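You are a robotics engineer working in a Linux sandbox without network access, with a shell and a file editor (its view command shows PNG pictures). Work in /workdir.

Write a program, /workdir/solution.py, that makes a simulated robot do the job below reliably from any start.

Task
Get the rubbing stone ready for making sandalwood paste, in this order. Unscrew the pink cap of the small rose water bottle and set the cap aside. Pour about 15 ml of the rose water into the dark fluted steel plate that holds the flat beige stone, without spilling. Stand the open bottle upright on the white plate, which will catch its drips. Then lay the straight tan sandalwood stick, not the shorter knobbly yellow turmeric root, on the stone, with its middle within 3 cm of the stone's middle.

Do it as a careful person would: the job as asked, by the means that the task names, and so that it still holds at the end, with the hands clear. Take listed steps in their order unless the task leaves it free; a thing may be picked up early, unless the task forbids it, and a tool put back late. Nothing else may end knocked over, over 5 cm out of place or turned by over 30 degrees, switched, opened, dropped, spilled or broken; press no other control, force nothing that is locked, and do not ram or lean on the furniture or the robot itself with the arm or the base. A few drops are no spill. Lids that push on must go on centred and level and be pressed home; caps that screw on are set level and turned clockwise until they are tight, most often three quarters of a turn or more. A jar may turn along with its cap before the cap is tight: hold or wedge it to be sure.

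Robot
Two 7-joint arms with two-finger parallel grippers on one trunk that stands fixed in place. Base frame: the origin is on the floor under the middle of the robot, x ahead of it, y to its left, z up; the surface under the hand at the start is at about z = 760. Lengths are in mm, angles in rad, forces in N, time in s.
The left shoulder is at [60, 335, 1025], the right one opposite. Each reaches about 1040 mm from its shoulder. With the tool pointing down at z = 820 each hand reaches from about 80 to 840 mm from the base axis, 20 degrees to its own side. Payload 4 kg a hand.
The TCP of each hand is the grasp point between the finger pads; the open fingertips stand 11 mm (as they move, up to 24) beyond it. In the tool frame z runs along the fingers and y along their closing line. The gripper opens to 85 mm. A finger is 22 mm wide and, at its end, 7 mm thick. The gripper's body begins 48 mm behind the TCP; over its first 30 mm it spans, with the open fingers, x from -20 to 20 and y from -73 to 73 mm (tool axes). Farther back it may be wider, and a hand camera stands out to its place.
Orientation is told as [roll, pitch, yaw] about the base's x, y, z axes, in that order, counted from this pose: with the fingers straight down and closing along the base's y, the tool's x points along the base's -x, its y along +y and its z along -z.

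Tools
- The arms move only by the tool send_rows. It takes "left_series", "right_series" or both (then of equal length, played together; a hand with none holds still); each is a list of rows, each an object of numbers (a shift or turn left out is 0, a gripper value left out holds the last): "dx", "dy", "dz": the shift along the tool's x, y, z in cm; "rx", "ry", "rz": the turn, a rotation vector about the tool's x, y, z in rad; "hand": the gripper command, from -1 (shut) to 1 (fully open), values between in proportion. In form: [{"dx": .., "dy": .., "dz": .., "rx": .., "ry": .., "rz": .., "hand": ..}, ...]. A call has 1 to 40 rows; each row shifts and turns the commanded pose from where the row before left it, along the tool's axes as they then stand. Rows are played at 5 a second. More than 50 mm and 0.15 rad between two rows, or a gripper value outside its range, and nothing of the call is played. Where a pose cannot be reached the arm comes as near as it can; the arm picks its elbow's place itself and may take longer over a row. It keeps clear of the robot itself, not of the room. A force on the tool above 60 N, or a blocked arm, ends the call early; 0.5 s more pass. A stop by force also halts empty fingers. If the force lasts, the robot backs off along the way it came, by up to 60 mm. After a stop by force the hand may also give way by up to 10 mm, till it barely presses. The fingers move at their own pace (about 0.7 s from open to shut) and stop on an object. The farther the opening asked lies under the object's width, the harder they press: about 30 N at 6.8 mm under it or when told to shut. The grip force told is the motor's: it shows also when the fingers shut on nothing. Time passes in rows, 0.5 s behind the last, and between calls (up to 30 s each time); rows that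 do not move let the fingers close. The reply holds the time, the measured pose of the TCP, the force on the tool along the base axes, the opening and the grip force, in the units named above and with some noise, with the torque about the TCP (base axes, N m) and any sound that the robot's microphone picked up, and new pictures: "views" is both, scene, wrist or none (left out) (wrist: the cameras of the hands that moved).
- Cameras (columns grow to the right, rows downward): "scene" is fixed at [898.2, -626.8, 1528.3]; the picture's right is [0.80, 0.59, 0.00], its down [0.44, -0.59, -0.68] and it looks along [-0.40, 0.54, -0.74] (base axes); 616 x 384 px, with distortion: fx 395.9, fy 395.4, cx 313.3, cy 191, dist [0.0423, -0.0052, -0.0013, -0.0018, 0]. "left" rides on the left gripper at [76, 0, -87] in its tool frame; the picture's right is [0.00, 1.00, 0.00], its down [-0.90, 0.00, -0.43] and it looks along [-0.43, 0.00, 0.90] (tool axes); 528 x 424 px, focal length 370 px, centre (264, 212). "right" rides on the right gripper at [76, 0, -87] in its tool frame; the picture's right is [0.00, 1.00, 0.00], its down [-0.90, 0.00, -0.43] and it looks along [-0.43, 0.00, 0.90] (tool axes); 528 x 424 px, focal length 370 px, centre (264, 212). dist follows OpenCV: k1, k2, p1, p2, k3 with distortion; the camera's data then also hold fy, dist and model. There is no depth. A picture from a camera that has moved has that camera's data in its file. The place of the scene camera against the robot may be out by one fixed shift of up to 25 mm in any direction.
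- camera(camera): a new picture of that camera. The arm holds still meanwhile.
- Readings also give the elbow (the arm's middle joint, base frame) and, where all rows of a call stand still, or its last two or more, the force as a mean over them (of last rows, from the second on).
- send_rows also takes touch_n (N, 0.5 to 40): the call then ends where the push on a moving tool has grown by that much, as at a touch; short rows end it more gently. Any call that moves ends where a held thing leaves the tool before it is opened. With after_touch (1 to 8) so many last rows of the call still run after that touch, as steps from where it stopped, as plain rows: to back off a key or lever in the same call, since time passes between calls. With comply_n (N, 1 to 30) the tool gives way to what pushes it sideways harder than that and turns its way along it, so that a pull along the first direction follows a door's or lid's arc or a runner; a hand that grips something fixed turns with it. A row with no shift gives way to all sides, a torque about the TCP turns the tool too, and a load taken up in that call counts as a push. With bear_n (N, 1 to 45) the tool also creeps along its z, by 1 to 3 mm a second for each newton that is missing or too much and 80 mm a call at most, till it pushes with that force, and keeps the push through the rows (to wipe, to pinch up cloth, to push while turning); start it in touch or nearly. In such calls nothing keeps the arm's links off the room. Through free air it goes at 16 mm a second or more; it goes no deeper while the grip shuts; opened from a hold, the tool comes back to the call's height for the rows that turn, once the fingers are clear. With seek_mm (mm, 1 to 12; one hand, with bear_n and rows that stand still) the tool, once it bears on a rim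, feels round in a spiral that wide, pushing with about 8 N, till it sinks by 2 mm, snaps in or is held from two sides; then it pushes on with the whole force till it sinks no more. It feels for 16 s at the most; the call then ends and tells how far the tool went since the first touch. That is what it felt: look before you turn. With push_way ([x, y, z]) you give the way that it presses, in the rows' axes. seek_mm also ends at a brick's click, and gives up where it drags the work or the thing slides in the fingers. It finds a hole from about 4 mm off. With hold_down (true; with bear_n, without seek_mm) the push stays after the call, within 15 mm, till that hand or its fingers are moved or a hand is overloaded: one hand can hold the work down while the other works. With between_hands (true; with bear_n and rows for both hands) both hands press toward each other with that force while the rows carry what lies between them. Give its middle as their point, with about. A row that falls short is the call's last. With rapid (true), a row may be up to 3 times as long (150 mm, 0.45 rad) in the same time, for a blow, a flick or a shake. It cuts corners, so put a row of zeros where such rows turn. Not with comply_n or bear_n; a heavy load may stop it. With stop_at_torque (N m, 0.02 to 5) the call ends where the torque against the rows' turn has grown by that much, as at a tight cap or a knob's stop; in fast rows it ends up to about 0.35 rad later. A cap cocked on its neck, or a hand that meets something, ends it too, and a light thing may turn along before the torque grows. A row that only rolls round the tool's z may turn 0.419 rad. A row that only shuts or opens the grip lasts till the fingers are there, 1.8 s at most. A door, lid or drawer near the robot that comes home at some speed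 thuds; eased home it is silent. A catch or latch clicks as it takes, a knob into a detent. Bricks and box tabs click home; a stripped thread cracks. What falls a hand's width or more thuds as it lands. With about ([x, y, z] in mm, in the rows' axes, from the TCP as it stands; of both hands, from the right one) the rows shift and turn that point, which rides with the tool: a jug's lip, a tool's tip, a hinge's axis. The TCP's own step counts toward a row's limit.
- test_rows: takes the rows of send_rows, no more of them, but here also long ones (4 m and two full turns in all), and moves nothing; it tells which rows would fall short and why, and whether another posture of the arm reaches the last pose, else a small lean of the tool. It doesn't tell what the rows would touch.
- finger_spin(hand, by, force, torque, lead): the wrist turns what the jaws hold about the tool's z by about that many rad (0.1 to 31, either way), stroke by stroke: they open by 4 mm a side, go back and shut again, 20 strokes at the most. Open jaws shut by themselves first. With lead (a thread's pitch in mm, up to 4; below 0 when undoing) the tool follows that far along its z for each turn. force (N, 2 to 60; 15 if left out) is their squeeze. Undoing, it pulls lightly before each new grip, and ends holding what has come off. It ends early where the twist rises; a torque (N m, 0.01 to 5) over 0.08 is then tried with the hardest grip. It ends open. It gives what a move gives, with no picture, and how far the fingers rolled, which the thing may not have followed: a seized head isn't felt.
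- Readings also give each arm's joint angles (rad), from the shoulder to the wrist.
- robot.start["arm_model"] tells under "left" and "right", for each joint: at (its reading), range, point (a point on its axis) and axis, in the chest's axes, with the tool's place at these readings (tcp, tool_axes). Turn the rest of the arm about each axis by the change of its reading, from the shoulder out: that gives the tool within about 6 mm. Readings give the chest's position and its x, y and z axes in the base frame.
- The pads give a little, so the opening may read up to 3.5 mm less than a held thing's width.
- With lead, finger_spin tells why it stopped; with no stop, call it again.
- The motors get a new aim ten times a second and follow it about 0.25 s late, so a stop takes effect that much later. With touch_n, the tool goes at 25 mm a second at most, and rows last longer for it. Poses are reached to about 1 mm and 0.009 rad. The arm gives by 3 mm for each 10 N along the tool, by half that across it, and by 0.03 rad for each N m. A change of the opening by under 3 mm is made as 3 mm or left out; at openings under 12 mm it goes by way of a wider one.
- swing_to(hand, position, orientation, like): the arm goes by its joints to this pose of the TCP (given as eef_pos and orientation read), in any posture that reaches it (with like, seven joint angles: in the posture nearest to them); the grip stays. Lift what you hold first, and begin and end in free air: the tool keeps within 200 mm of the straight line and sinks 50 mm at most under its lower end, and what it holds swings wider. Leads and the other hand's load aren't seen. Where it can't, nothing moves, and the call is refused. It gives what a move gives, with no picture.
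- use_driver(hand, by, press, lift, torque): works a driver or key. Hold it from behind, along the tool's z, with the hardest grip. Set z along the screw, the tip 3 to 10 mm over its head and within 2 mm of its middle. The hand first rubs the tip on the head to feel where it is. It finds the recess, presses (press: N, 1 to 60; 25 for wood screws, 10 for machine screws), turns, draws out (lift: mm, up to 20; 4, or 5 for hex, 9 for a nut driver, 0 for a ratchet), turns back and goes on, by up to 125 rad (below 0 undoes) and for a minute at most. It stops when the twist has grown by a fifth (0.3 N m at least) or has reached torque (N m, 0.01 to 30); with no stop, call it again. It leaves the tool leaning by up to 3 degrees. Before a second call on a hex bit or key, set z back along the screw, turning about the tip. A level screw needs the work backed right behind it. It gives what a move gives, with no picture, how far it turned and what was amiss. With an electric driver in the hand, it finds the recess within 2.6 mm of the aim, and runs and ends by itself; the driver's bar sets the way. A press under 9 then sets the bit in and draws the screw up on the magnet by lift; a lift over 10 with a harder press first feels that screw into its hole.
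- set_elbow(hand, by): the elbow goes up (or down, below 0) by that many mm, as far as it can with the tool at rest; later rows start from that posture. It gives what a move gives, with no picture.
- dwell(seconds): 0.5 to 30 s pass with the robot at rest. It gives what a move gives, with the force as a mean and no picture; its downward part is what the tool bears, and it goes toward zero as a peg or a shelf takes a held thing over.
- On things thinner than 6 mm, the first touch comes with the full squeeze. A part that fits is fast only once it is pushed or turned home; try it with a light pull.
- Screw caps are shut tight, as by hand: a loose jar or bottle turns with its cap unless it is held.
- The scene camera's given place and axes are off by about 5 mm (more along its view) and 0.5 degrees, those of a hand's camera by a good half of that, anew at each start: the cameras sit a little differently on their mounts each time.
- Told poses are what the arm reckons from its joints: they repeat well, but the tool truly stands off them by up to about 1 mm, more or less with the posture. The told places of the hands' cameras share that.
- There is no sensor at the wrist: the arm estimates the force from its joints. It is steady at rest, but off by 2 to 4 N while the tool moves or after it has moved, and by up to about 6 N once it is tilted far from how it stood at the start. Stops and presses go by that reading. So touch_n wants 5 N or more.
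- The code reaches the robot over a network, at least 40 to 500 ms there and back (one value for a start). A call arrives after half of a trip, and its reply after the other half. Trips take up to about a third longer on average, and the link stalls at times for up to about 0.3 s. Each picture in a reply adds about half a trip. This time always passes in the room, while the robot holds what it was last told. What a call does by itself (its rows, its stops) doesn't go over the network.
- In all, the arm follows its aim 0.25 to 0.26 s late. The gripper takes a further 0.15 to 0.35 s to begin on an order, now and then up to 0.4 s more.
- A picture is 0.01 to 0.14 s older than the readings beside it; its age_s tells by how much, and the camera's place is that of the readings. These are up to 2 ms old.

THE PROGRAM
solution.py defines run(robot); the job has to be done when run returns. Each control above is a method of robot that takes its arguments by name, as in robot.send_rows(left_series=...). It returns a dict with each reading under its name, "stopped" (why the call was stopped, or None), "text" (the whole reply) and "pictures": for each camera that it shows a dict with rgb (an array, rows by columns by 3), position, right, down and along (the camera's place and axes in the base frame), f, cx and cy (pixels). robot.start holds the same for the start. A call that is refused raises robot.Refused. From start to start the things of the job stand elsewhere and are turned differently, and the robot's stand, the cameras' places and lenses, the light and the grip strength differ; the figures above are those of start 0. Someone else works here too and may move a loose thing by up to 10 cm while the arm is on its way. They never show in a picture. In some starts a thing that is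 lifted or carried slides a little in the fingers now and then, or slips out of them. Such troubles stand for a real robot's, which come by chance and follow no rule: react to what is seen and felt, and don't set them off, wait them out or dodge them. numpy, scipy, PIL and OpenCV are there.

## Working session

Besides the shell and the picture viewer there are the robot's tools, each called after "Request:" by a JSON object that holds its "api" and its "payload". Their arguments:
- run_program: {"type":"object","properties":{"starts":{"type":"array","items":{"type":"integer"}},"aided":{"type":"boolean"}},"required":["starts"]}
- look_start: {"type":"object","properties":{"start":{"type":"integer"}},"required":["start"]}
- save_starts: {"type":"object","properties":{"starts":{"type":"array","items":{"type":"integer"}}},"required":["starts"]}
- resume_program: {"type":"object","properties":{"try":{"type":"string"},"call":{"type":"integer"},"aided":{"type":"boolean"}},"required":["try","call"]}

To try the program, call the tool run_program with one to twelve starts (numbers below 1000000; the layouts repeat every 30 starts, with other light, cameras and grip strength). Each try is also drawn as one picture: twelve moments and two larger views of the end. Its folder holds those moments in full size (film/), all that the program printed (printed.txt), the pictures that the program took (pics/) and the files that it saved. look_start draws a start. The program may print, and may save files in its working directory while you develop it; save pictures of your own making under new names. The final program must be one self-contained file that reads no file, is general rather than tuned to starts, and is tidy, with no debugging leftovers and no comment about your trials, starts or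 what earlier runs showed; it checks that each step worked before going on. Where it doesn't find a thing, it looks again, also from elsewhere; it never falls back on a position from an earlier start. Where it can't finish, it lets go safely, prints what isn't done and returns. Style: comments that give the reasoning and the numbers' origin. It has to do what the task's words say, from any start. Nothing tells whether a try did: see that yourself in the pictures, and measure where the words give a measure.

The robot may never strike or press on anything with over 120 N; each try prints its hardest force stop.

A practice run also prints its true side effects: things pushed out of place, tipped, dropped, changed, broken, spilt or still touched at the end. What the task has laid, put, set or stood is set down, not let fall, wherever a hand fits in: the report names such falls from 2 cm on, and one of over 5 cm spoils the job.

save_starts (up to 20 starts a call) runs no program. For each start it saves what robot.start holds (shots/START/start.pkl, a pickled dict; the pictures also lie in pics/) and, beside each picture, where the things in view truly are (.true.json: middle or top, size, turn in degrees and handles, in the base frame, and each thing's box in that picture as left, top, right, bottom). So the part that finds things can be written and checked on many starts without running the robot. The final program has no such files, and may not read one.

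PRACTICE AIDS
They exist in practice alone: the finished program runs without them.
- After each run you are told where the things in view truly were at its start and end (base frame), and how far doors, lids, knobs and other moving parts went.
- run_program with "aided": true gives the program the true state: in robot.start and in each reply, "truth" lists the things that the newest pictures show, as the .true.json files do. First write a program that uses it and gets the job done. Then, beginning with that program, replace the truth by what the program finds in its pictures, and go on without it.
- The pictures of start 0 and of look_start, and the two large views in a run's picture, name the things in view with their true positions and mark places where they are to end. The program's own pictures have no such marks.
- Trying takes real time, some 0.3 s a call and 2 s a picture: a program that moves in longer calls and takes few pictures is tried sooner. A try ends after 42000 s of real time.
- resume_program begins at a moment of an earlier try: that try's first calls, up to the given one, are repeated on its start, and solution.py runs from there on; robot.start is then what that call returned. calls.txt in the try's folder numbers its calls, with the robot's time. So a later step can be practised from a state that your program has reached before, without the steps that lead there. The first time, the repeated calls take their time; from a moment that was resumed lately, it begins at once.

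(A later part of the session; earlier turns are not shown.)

View /workdir/view/a.png

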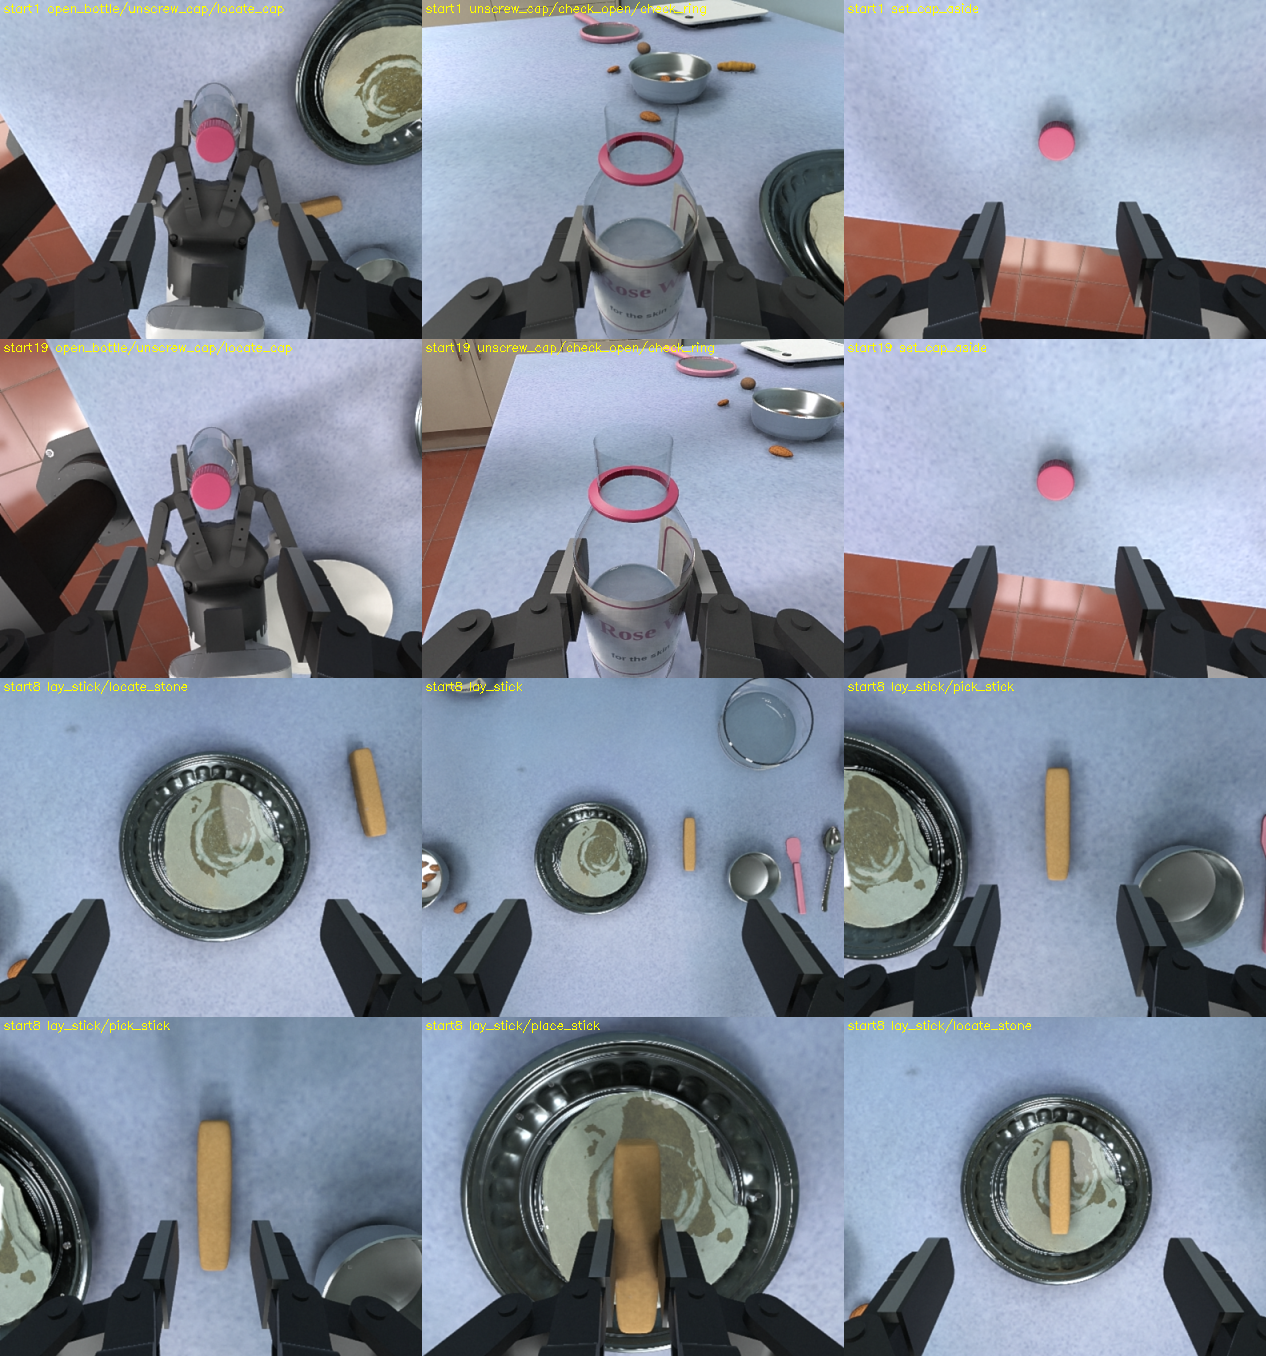

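```bash
cd /workdir && cat src/a_head.py src/b_see.py
```

```text
"""Get the rubbing stone ready for making sandalwood paste.

The right hand holds the rose water bottle from the side while the left unscrews the cap
and sets it aside. The right hand pours in doses, reading the level in the bottle after
each, and stands the bottle on the white plate. The left lays the stick on the stone.
All places come from the hand cameras. Units: mm, rad, N, ml; base frame unless said.
"""
import cv2
import numpy as np
from scipy import ndimage
from scipy.optimize import least_squares
from scipy.spatial.transform import Rotation

rad = np.radians
UP = np.array([0.0, 0.0, 1.0])

# The robot, from its description and its arm model.
TABLE = 760.0
SHOULDER = {"left": np.array([60.0, 335.0, 1025.0]), "right": np.array([60.0, -335.0, 1025.0])}
TOOL_DOWN = np.diag([-1.0, 1.0, -1.0])   # the tool's axes at orientation [0, 0, 0]
CAMERA = np.array([76.0, 0.0, -87.0])    # hand camera in the tool frame
CAMERA_TILT = np.arcsin(0.43)            # it looks this far from the tool's z toward the fingers
WRIST = 309.5                            # the wrist's centre lies this far behind the TCP
WRIST_REACH = 715.0                      # 735 with the elbow straight, less a margin
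FINGERTIP = 22.0                         # nearly shut fingers end this far beyond the TCP

# Measured sizes of the things. Heights are over the thing's own foot.
BOTTLE_R, BOTTLE_H = 21.0, 123.0
WATER_R = 20.0                           # inside the bottle's straight part
RING_R, RING_H = 13.0, 106.5             # the pink ring that stays on the neck
CAP_R, CAP_H, CAP_TOP = 13.5, 16.0, 126.0
STEEL_R, STEEL_H, STONE_H = 90.5, 22.0, 15.0
WHITE_R, WHITE_H, WHITE_FLOOR = 99.5, 20.0, 7.0
STICK_L, STICK_H = 85.0, 17.0


class Trouble(Exception):
    """The job cannot go on."""


# ---------------------------------------------------------------- geometry

def unit(v):
    v = np.asarray(v, float)
    return v / np.linalg.norm(v, axis=-1, keepdims=True)


def turn(axis, angle):
    return Rotation.from_rotvec(unit(axis) * angle).as_matrix()


def heading(azimuth):
    return np.array([np.cos(azimuth), np.sin(azimuth), 0.0])


def azimuth_of(v):
    return np.arctan2(v[1], v[0])


def at(place, z):
    return np.array([place[0], place[1], z], float)


def apart(a, b):
    """Distance seen from above."""
    return float(np.hypot(a[0] - b[0], a[1] - b[1]))


def aim(azimuth, dip):
    """Tool axes: fingers toward azimuth and dip below level, jaws level, camera on top."""
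    z = heading(azimuth) * np.cos(dip) - UP * np.sin(dip)
    x = heading(azimuth) * np.sin(dip) + UP * np.cos(dip)
    return np.column_stack([x, np.cross(z, x), z])


def camera_pose(eye, azimuth, dip):
    """The tool pose that puts the hand's camera at eye, looking that way."""
    axes = aim(azimuth, dip - CAMERA_TILT)
    return np.asarray(eye, float) - axes @ CAMERA, axes


def circle(centre, radius, n=36):
    t = np.linspace(0, 2 * np.pi, n, endpoint=False)
    return centre + radius * np.column_stack([np.cos(t), np.sin(t), np.zeros(n)])


# ---------------------------------------------------------------- pictures

def sample(image, uv):
    """The image's values at the pixels uv (any shape by 2), interpolated."""
    where = [uv[..., 1], uv[..., 0]]
    if image.ndim == 2:
        return ndimage.map_coordinates(image, where, order=1, mode="nearest")
    return np.stack([sample(image[..., k], uv) for k in range(image.shape[2])], -1)


class View:
    """One picture with its camera.

    Colours are told as three log ratios against the bare table top, which takes out the
    exposure and the colour cast: light (mean), warm (red over blue), red (red over green).
    """

    def __init__(self, picture, table_tint=None):
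        self.rgb = np.asarray(picture["rgb"], np.float32)
        self.eye = np.array(picture["position"], float)
        axes = np.column_stack([picture["right"], picture["down"], picture["along"]])
        self.axes = Rotation.from_matrix(axes).as_matrix()
        self.focal = np.array([picture["f"], picture.get("fy", picture["f"])], float)
        self.centre = np.array([picture["cx"], picture["cy"]], float) - 0.5
        self.size = np.array(self.rgb.shape[1::-1])
        log = np.log(cv2.GaussianBlur(self.rgb, (0, 0), 0.7) + 8)
        tones = np.dstack([log.mean(2), log[..., 0] - log[..., 2], log[..., 0] - log[..., 1]])
        upper = tones[:self.size[1] * 5 // 8:6, ::6].reshape(-1, 3)   # above the fingers
        if table_tint is None:
            # A camera's first picture is mostly of the table, so that is its commonest tint.
            lit = upper[upper[:, 0] > np.median(upper[:, 0]) - 0.3, 1:]
            alike = np.abs(lit[::10, None] - lit[None]).max(2) < 0.06
            table_tint = np.median(lit[alike[np.argmax(alike.sum(1))]], 0)
        bare = np.abs(upper[:, 1:] - table_tint).max(1) < 0.08
        light = np.median(upper[bare if bare.mean() > 0.05 else slice(None), 0])
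        self.table_tint = table_tint
        self.tones = tones - np.r_[light, table_tint].astype(np.float32)

    def pixel(self, local):
        return local[..., :2] / np.maximum(local[..., 2:], 1e-3) * self.focal + self.centre

    def project(self, points):
        return self.pixel((points - self.eye) @ self.axes)

    def shows(self, uv, border=1):
        return np.all((uv >= border) & (uv <= self.size - 1 - border), -1)

    def on_plane(self, uv, z):
        ray = self.axes @ np.r_[(uv - self.centre) / self.focal, 1.0]
        return self.eye + ray * (z - self.eye[2]) / min(ray[2], -0.05)

    def plan(self, z, middle, half, step):
        """The level plane z seen from above: its points, their tones, and which are in view."""
        span = np.arange(-half, half + step / 2, step)
        x, y = np.meshgrid(middle[0] + span, middle[1] + span, indexing="ij")
        points = np.dstack([x, y, np.full_like(x, z)])
        uv = self.project(points)
        return points, sample(self.tones, uv), self.shows(uv)

    def middle(self, z):
        return self.on_plane(self.centre, z)


def blobs(mask, least):
    labels, count = ndimage.label(mask)
    areas = np.bincount(labels.ravel())
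    return [labels == k for k in range(1, count + 1) if areas[k] >= least]


def is_bare(tones):
    """Table top, in light or in shadow."""
    return (np.abs(tones[..., 1:]).max(-1) < 0.11) & (np.abs(tones[..., 0] + 0.15) < 0.42)


def find_rim(points, inside, outside, radius, least_arc):
    """The middles of circles of that radius on which 'inside' borders on 'outside'.

    Each border point votes for the middle one radius inward, so a partly hidden plate is
    found too, while the straight edges of a cloth or a finger scatter their votes.
    """
    step = points[1, 0, 0] - points[0, 0, 0]
    inside = ndimage.binary_opening(inside, iterations=2)
    soft = ndimage.gaussian_filter(inside.astype(np.float32), 5 / step)
    cells = np.argwhere(inside & ~ndimage.binary_erosion(inside))
    inward = np.stack(np.gradient(soft), -1)[cells[:, 0], cells[:, 1]]
    inward /= np.linalg.norm(inward, axis=1, keepdims=True) + 1e-9
    beyond = ndimage.map_coordinates(outside, (cells - inward * 7 / step).T, order=0)
    cells, inward = cells[beyond], inward[beyond]
    border = points[cells[:, 0], cells[:, 1], :2] - inward * step / 2
    votes = border + radius * inward
    found = []
    for _ in range(3):
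        if len(votes) < 30:
            break
        some = votes[::len(votes) // 300 + 1]
        support = (np.linalg.norm(some[:, None] - votes[None], axis=2) < 10).sum(1)
        middle = some[np.argmax(support)]
        for reach in (25, 18):
            own = np.linalg.norm(votes - middle, axis=1) < reach
            fit = least_squares(lambda c: np.linalg.norm(border[own] - c, axis=1) - radius,
                                middle, loss="cauchy", f_scale=2.0)
            middle = fit.x
        on_rim = border[own][np.abs(fit.fun) < 4] - middle
        arc = 10 * len(np.unique(np.degrees(np.arctan2(on_rim[:, 1], on_rim[:, 0])) // 10))
        if arc >= least_arc:
            found.append(at(middle, points[0, 0, 2]))
        votes, border = votes[~own], border[~own]
    return found


def share(view, points, test):
    """The part of those points in view whose tones pass the test."""
    uv = view.project(points)
    uv = uv[view.shows(uv)]
    return float(np.mean(test(sample(view.tones, uv)))) if len(uv) else 0.0


def is_white(tones):
    """White china: about 0.23 warmer than the bluish table, and no darker."""
    return (np.abs(tones[..., 1] - 0.25) < 0.13) & (tones[..., 2] < 0.17) & (tones[..., 0] > -0.25)


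def is_stone(tones):
    """Beige with olive smears: 0.2 to 0.7 warmer than the table, but hardly redder."""
    return (tones[..., 1] > 0.16) & (tones[..., 2] < 0.22) & (tones[..., 0] > -0.95)


def find_white_plate(view, near=None, least_arc=170):
    z = TABLE + WHITE_H
    area = (view.middle(z), 440, 2.0) if near is None else (near, 230, 1.5)
    points, tones, seen = view.plan(z, *area)
    for middle in find_rim(points, is_white(tones) & seen, is_bare(tones) & seen, WHITE_R, least_arc):
        if share(view, circle(middle, 0.85 * WHITE_R), is_white) > 0.25:
            return middle
    return None


def find_steel_plate(view, near=None):
    """The dark plate (about 1.0 darker than the table) that has the stone in it."""
    z = TABLE + STEEL_H
    area = (view.middle(z), 440, 2.0) if near is None else (near, 230, 1.5)
    points, tones, seen = view.plan(z, *area)
    # Closing bridges the glints on the flutes.
    dark = ndimage.binary_closing((tones[..., 0] < -0.6) & seen, iterations=3)
    for middle in find_rim(points, dark, ~dark & seen, STEEL_R, 170):
        if share(view, circle(at(middle, TABLE + STONE_H), 35), is_stone) > 0.5:
            return middle
    return None


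def find_stone(view, plate):
    """The middle of the stone's top, if nearly all of it (about 110 by 120 mm) is in view."""
    points, tones, seen = view.plan(TABLE + STONE_H, plate, STEEL_R, 1.0)
    within = np.linalg.norm(points[..., :2] - plate[:2], axis=2) < STEEL_R - 8
    mask = ndimage.binary_opening((is_stone(tones) | is_tan(tones)) & seen & within, iterations=3)
    for blob in blobs(mask, 6000):
        return points[ndimage.binary_fill_holes(blob)].mean(0)
    return None


def is_tan(tones):
    """Sandalwood: 0.85 warmer and 0.3 redder than the table. Pink things are as red as warm."""
    warm, red = tones[..., 1], tones[..., 2]
    return (warm > 0.52) & (red > 0.2) & (red < 0.6 * warm)


def find_stick(view, floor, near=None):
    """The stick's middle and azimuth. The turmeric root (54 mm) and the nuts are too short."""
    z = floor + 0.6 * STICK_H
    area = (view.middle(z), 440, 1.5) if near is None else (near, 180, 0.75)
    points, tones, seen = view.plan(z, *area)
    step = area[2]
    best = None
    for blob in blobs(ndimage.binary_opening(is_tan(tones) & seen, iterations=2), 900 / step ** 2):
        if not seen[ndimage.binary_dilation(blob, iterations=2)].all():
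            continue
        flat = points[blob][:, :2]
        middle = flat.mean(0)
        along = np.linalg.eigh(np.cov(flat.T))[1][:, 1]
        length = np.ptp((flat - middle) @ along) + step
        width = len(flat) * step ** 2 / length
        misfit = abs(length - STICK_L - 3)   # its height adds a little when seen aslant
        if misfit < 16 and 12 < width < 34 and (best is None or misfit < best[0]):
            best = misfit, at(middle, floor), azimuth_of(along * np.sign(along[0] + 1e-6))
    return best and best[1:]


def is_pink(tones):
    """The cap and its ring: 0.7 redder than the table, where paler pinks stay near 0.45."""
    return (tones[..., 2] > 0.42) & (tones[..., 2] > 0.8 * tones[..., 1])


def find_pink(view, bottom, top, near=None, within=170, least=0.72):
    """Where an upright pink cylinder as wide as the cap stands between those heights.

    Its outline is laid over each pink blob. Only the right thing at the right height
    matches in shape and size, which rules out the spatula and the mirror.
    """
    def centroid(outline):
        m = cv2.moments(outline)
        return np.array([m["m10"], m["m01"]]) / m["m00"]

    best = None
    mask = is_pink(view.tones)
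    # Blobs are taken singly and with close neighbours, since drops break up the ring.
    for blob in [b & mask for gap in (2, 7) for b in blobs(ndimage.binary_dilation(mask, iterations=gap), 90)]:
        pixels = np.argwhere(blob)[:, ::-1]
        hull = cv2.convexHull(pixels.astype(np.float32))
        area = cv2.contourArea(hull)
        if area < 60 or not view.shows(pixels, 3).all() or np.percentile(view.tones[blob, 2], 85) < 0.57:
            continue
        if top - bottom > 10 and len(pixels) < 0.7 * area:   # a ring, where the cap is wanted
            continue
        target = uv = centroid(hull)
        for _ in range(3):
            place = view.on_plane(uv, (bottom + top) / 2)
            ends = np.vstack([circle(at(place, h), CAP_R) for h in (bottom, top)])
            outline = cv2.convexHull(view.project(ends).astype(np.float32))
            uv = uv + target - centroid(outline)
        common = cv2.intersectConvexConvex(hull, outline)[0]
        match = common / (area + cv2.contourArea(outline) - common)
        if near is not None and apart(place, near) > within:
            continue
        if match > least and (best is None or match > best[0]):
            best = match, at(place, TABLE)
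```

```bash
cd /workdir && cat src/c_level.py src/d_arm.py
```

```text
# ---------------------------------------------------------------- the bottle in the hand

def ring_axis(pitch):
    """The bottle's axis in the camera's frame. Flat jaws leave it free to pitch only."""
    return np.array([0.0, -np.cos(pitch), -np.sin(pitch)])


def fit_ring(view):
    """The neck ring between the jaws as (x, y, z, pitch) in the camera's frame, or None.

    The ring is some 110 pixels wide there, so its outline gives the bottle's place in the
    hand to about 1 mm and 1 degree.
    """
    mask = ndimage.binary_opening(is_pink(view.tones), iterations=1)
    mask[:, :170] = mask[:, 360:] = mask[:60] = False   # only between the jaws
    parts = [np.argwhere(blob) for blob in blobs(mask, 300)]
    if not parts:
        return None
    part = max(parts, key=lambda cells: np.ptp(cells[:, 1]) * len(cells))
    width = np.ptp(part[:, 1]) + 1
    if width < 65:
        return None
    contrast = cv2.GaussianBlur(view.rgb[..., 0] - view.rgb[..., 1], (0, 0), 0.6)
    t = np.linspace(0, 2 * np.pi, 90, endpoint=False)[:, None]

    def outline(x):
        axis, side = ring_axis(x[3]), np.array([1.0, 0.0, 0.0])
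        radial = np.cos(t) * side + np.sin(t) * np.cross(axis, side)
        # The edge is 0.9 mm thick: its top shows on the far side, its bottom on the near.
        return view.pixel(x[:3] + RING_R * radial + 0.45 * np.tanh(6 * np.sin(t)) * axis)

    def outward(uv):
        tangent = unit(np.roll(uv, -1, 0) - np.roll(uv, 1, 0))
        normal = tangent[:, ::-1] * [1, -1]
        return normal * np.sign(np.sum(normal * (uv - uv.mean(0))))

    def fall(uv, normal, span):
        return sample(contrast, uv - span * normal) - sample(contrast, uv + span * normal)

    # First guess from the near half, which water in the neck never hides.
    scale = 2 * RING_R / width
    guesses = []
    for pitch in rad(np.arange(10, 70, 6)):
        x = np.array([(part[:, 1].min() + width / 2 - view.centre[0]) * scale, 0.0,
                      view.focal[0] * scale, pitch])
        for _ in range(3):
            x[1] += (part[:, 0].max() - outline(x)[:, 1].max()) * scale
        guesses.append(x)
    x = max(guesses, key=lambda g: fall(outline(g), outward(outline(g)), 2.5).mean())
    for reach in (6, 3, 2):
        uv = outline(x)
        normal = outward(uv)
        offsets = np.arange(-reach, reach + 0.1, 0.25)
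        edge = fall(uv[:, None] + offsets[:, None] * normal[:, None], normal[:, None], 0.75)
        peak = edge.max(1)
        around = np.abs(offsets - offsets[edge.argmax(1)][:, None]) < 1.6
        weight = np.maximum(edge - 0.6 * peak[:, None], 0) * around + 1e-9
        found = uv + normal * (weight @ offsets / weight.sum(1))[:, None]
        trust = np.clip(peak / max(np.percentile(peak, 75), 1.0), 0, 1)
        trust[trust < 0.25] = 0
        fit = least_squares(lambda g: np.sum((outline(g) - found) * normal, 1) * trust, x,
                            loss="cauchy", f_scale=0.3, x_scale=[1, 1, 1, 0.02])
        x = fit.x
    return x if np.mean((np.abs(fit.fun) < 0.8) & (trust > 0)) > 0.5 else None


LEVELS = np.arange(12, 78, 0.2)   # above 78 mm the label's own border gives level lines


def level_evidence(view, ring):
    """For each of LEVELS, how well the far wall shows a water line there.

    The label hides the line from the side, but the camera looks in over it, through the
    clear shoulder. The wall is unwrapped so that level water makes a straight row.
    """
    axis = ring_axis(ring[3])
    side = np.array([1.0, 0.0, 0.0])
    angle = rad(np.linspace(-50, 50, 51))[:, None]
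    radial = WATER_R * (np.sin(angle) * side + np.cos(angle) * np.cross(axis, side))
    up = view.axes.T @ UP
    height = LEVELS[:, None] - radial @ up / (axis @ up)
    wall = sample(view.tones, view.pixel(ring[:3] + (height - RING_H)[..., None] * axis + radial))
    hidden = ndimage.binary_dilation(is_pink(wall), np.ones((21, 3)))
    # The water is bluer than the label and darker than the table, so either kind of step counts.
    step = ndimage.gaussian_filter1d(wall * [1, 2.5, 2.5], 3.0, axis=0, order=1)
    strength = np.tanh(np.linalg.norm(ndimage.gaussian_filter1d(step, 1.0, axis=1), axis=2) / 0.03)
    strength[hidden] = 0
    return strength.sum(1) / np.maximum((~hidden).sum(1), 25)


def read_level(evidence):
    """The level that two views at different tilts agree on, or None.

    Print on the label lies level in one tilt at most and scores under 0.9, water over 1.5.
    """
    joint = np.min([ndimage.maximum_filter1d(e, 9) for e in evidence], 0) + np.mean(evidence, 0)
    if joint.max() < 1.1:
        return None
    near = np.abs(LEVELS - LEVELS[np.argmax(joint)]) < 2.5
    weights = [np.maximum(e - 0.7 * e[near].max(), 0) * near + 1e-12 for e in evidence]
    return float(np.mean([w @ LEVELS / w.sum() for w in weights]))


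# ---------------------------------------------------------------- an arm

class Arm:
    """One arm, moved through poses (position, axes) in the base frame."""

    def __init__(self, robot, name):
        self.robot, self.name = robot, name
        self.shoulder = SHOULDER[name]
        self.side = np.sign(self.shoulder[1])
        model = robot.start["arm_model"][name]
        self.roll_sense = np.sign(np.dot(model["axis"][6], model["tool_axes"][2]))   # arms are mirrored
        self.table_tint = None
        self.camera_shift = np.zeros(3)   # correction of the told mount, in the tool frame
        self.note(robot.start)

    def note(self, reply):
        self.p = np.array(reply[self.name + "_eef_pos"], float)
        angles = reply[self.name + "_orientation"]
        self.axes = Rotation.from_euler("xyz", angles).as_matrix() @ TOOL_DOWN
        self.roll = self.roll_sense * reply[self.name + "_joint angles"][6]
        self.width = reply[self.name + "_grip_width"]
        self.stopped = reply.get("stopped")
        return reply

    def bearing(self, place):
        return azimuth_of(place - self.shoulder)

    def reaches(self, p, axes):
        return np.linalg.norm(p - WRIST * axes[:, 2] - self.shoulder) < WRIST_REACH

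    def line(self, p, axes=None, step=35.0, swing=0.12, ease=False):
        """Poses on the straight way to a pose, at most step mm and swing rad apart."""
        p = np.asarray(p, float)
        spin = Rotation.from_matrix((self.axes if axes is None else axes) @ self.axes.T).as_rotvec()
        rows = max(np.linalg.norm(p - self.p) / step, np.linalg.norm(spin) / swing, 1)
        parts = np.linspace(0, 1, int(np.ceil(rows * (np.pi / 2 if ease else 1))) + 1)[1:]
        if ease:
            parts = (1 - np.cos(np.pi * parts)) / 2
        return [(self.p + k * (p - self.p), Rotation.from_rotvec(k * spin).as_matrix() @ self.axes)
                for k in parts]

    def play(self, poses, opening=None, **options):
        """Go through the poses, five a second. True if the last one was reached."""
        for first in range(0, len(poses), 40):
            rows, (p, axes) = [], (self.p, self.axes)
            for next_p, next_axes in poses[first:first + 40]:
                shift = axes.T @ (next_p - p) / 10
                spin = Rotation.from_matrix(axes.T @ next_axes).as_rotvec()
                row = dict(zip(("dx", "dy", "dz", "rx", "ry", "rz"), map(float, np.r_[shift, spin])))
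                if opening is not None:
                    row["hand"] = opening / 42.5 - 1
                rows.append(row)
                p, axes = next_p, next_axes
            self.note(self.robot.send_rows(**{self.name + "_series": rows}, **options))
            if self.stopped:
                return False
        off = Rotation.from_matrix(axes @ self.axes.T).magnitude()
        return np.linalg.norm(self.p - p) < 12 and off < 0.08

    def move(self, p, axes=None, step=35.0, opening=None, **options):
        """A straight move. The last pose is held for a row, as the arm follows 0.25 s late."""
        poses = self.line(p, axes, step)
        return self.play(poses + poses[-1:], opening, **options)

    def go(self, p, axes=None, step=35.0, opening=None):
        """A move through free air that has to arrive."""
        if not (self.move(p, axes, step, opening) or self.move(p, axes, step, opening)):
            raise Trouble(f"the {self.name} hand cannot get to {np.round(p)}: {self.stopped}")

    def grip(self, opening):
        self.play([(self.p, self.axes)], opening)
        return self.width

    def lower(self, z):
        """Bring what is held down until it bears, which should be with the TCP at z.

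        The force is only estimated from the joints, so a touch well above z is tried again
        with a firmer push before it is believed.
        """
        if self.p[2] > z + 18:
            self.move(at(self.p, z + 15), step=12, touch_n=8)
        for push in (5, 8):
            self.play(self.line(at(self.p, z - 6), step=2.5), touch_n=push)
            if self.p[2] < z + 4:
                break

    def unwind(self):
        """Roll the wrist to the middle of its range, from where any short turn is free."""
        rolls = np.linspace(0, -self.roll, int(abs(self.roll) / 0.3) + 2)[1:]
        self.play([(self.p, self.axes @ turn(UP, a)) for a in rolls])

    def park(self):
        """Up and out to its own side, clear of the table and of the other arm."""
        if self.p[2] < 1000:
            self.move(at(self.p, 1020))
        self.go([420, 380 * self.side, 1100], aim(0, rad(70)))

    def look(self):
        view = View(self.robot.camera(camera=self.name)["pictures"][self.name], self.table_tint)
        self.table_tint = view.table_tint
        view.eye = view.eye + self.axes @ self.camera_shift
        return view

    def look_at(self, place, height, azimuth=0.0):
        """A picture of a place from that height, as steeply from above as the arm reaches."""
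        for dip in rad(np.arange(90, 44, -5)):
            eye = at(place, TABLE + height) - heading(azimuth) * height / np.tan(dip)
            pose = camera_pose(eye, azimuth, dip)
            if self.reaches(*pose):
                break
        self.move(*pose, opening=85)
        return self.look()

    def search(self, what, finder, places):
        """Look at one place after another, from far enough to see 700 by 550 mm each time."""
        for place in places:
            found = finder(self.look_at(np.asarray(place, float), 490))
            if found is not None:
                return found
        raise Trouble(f"{what} was not found")
```

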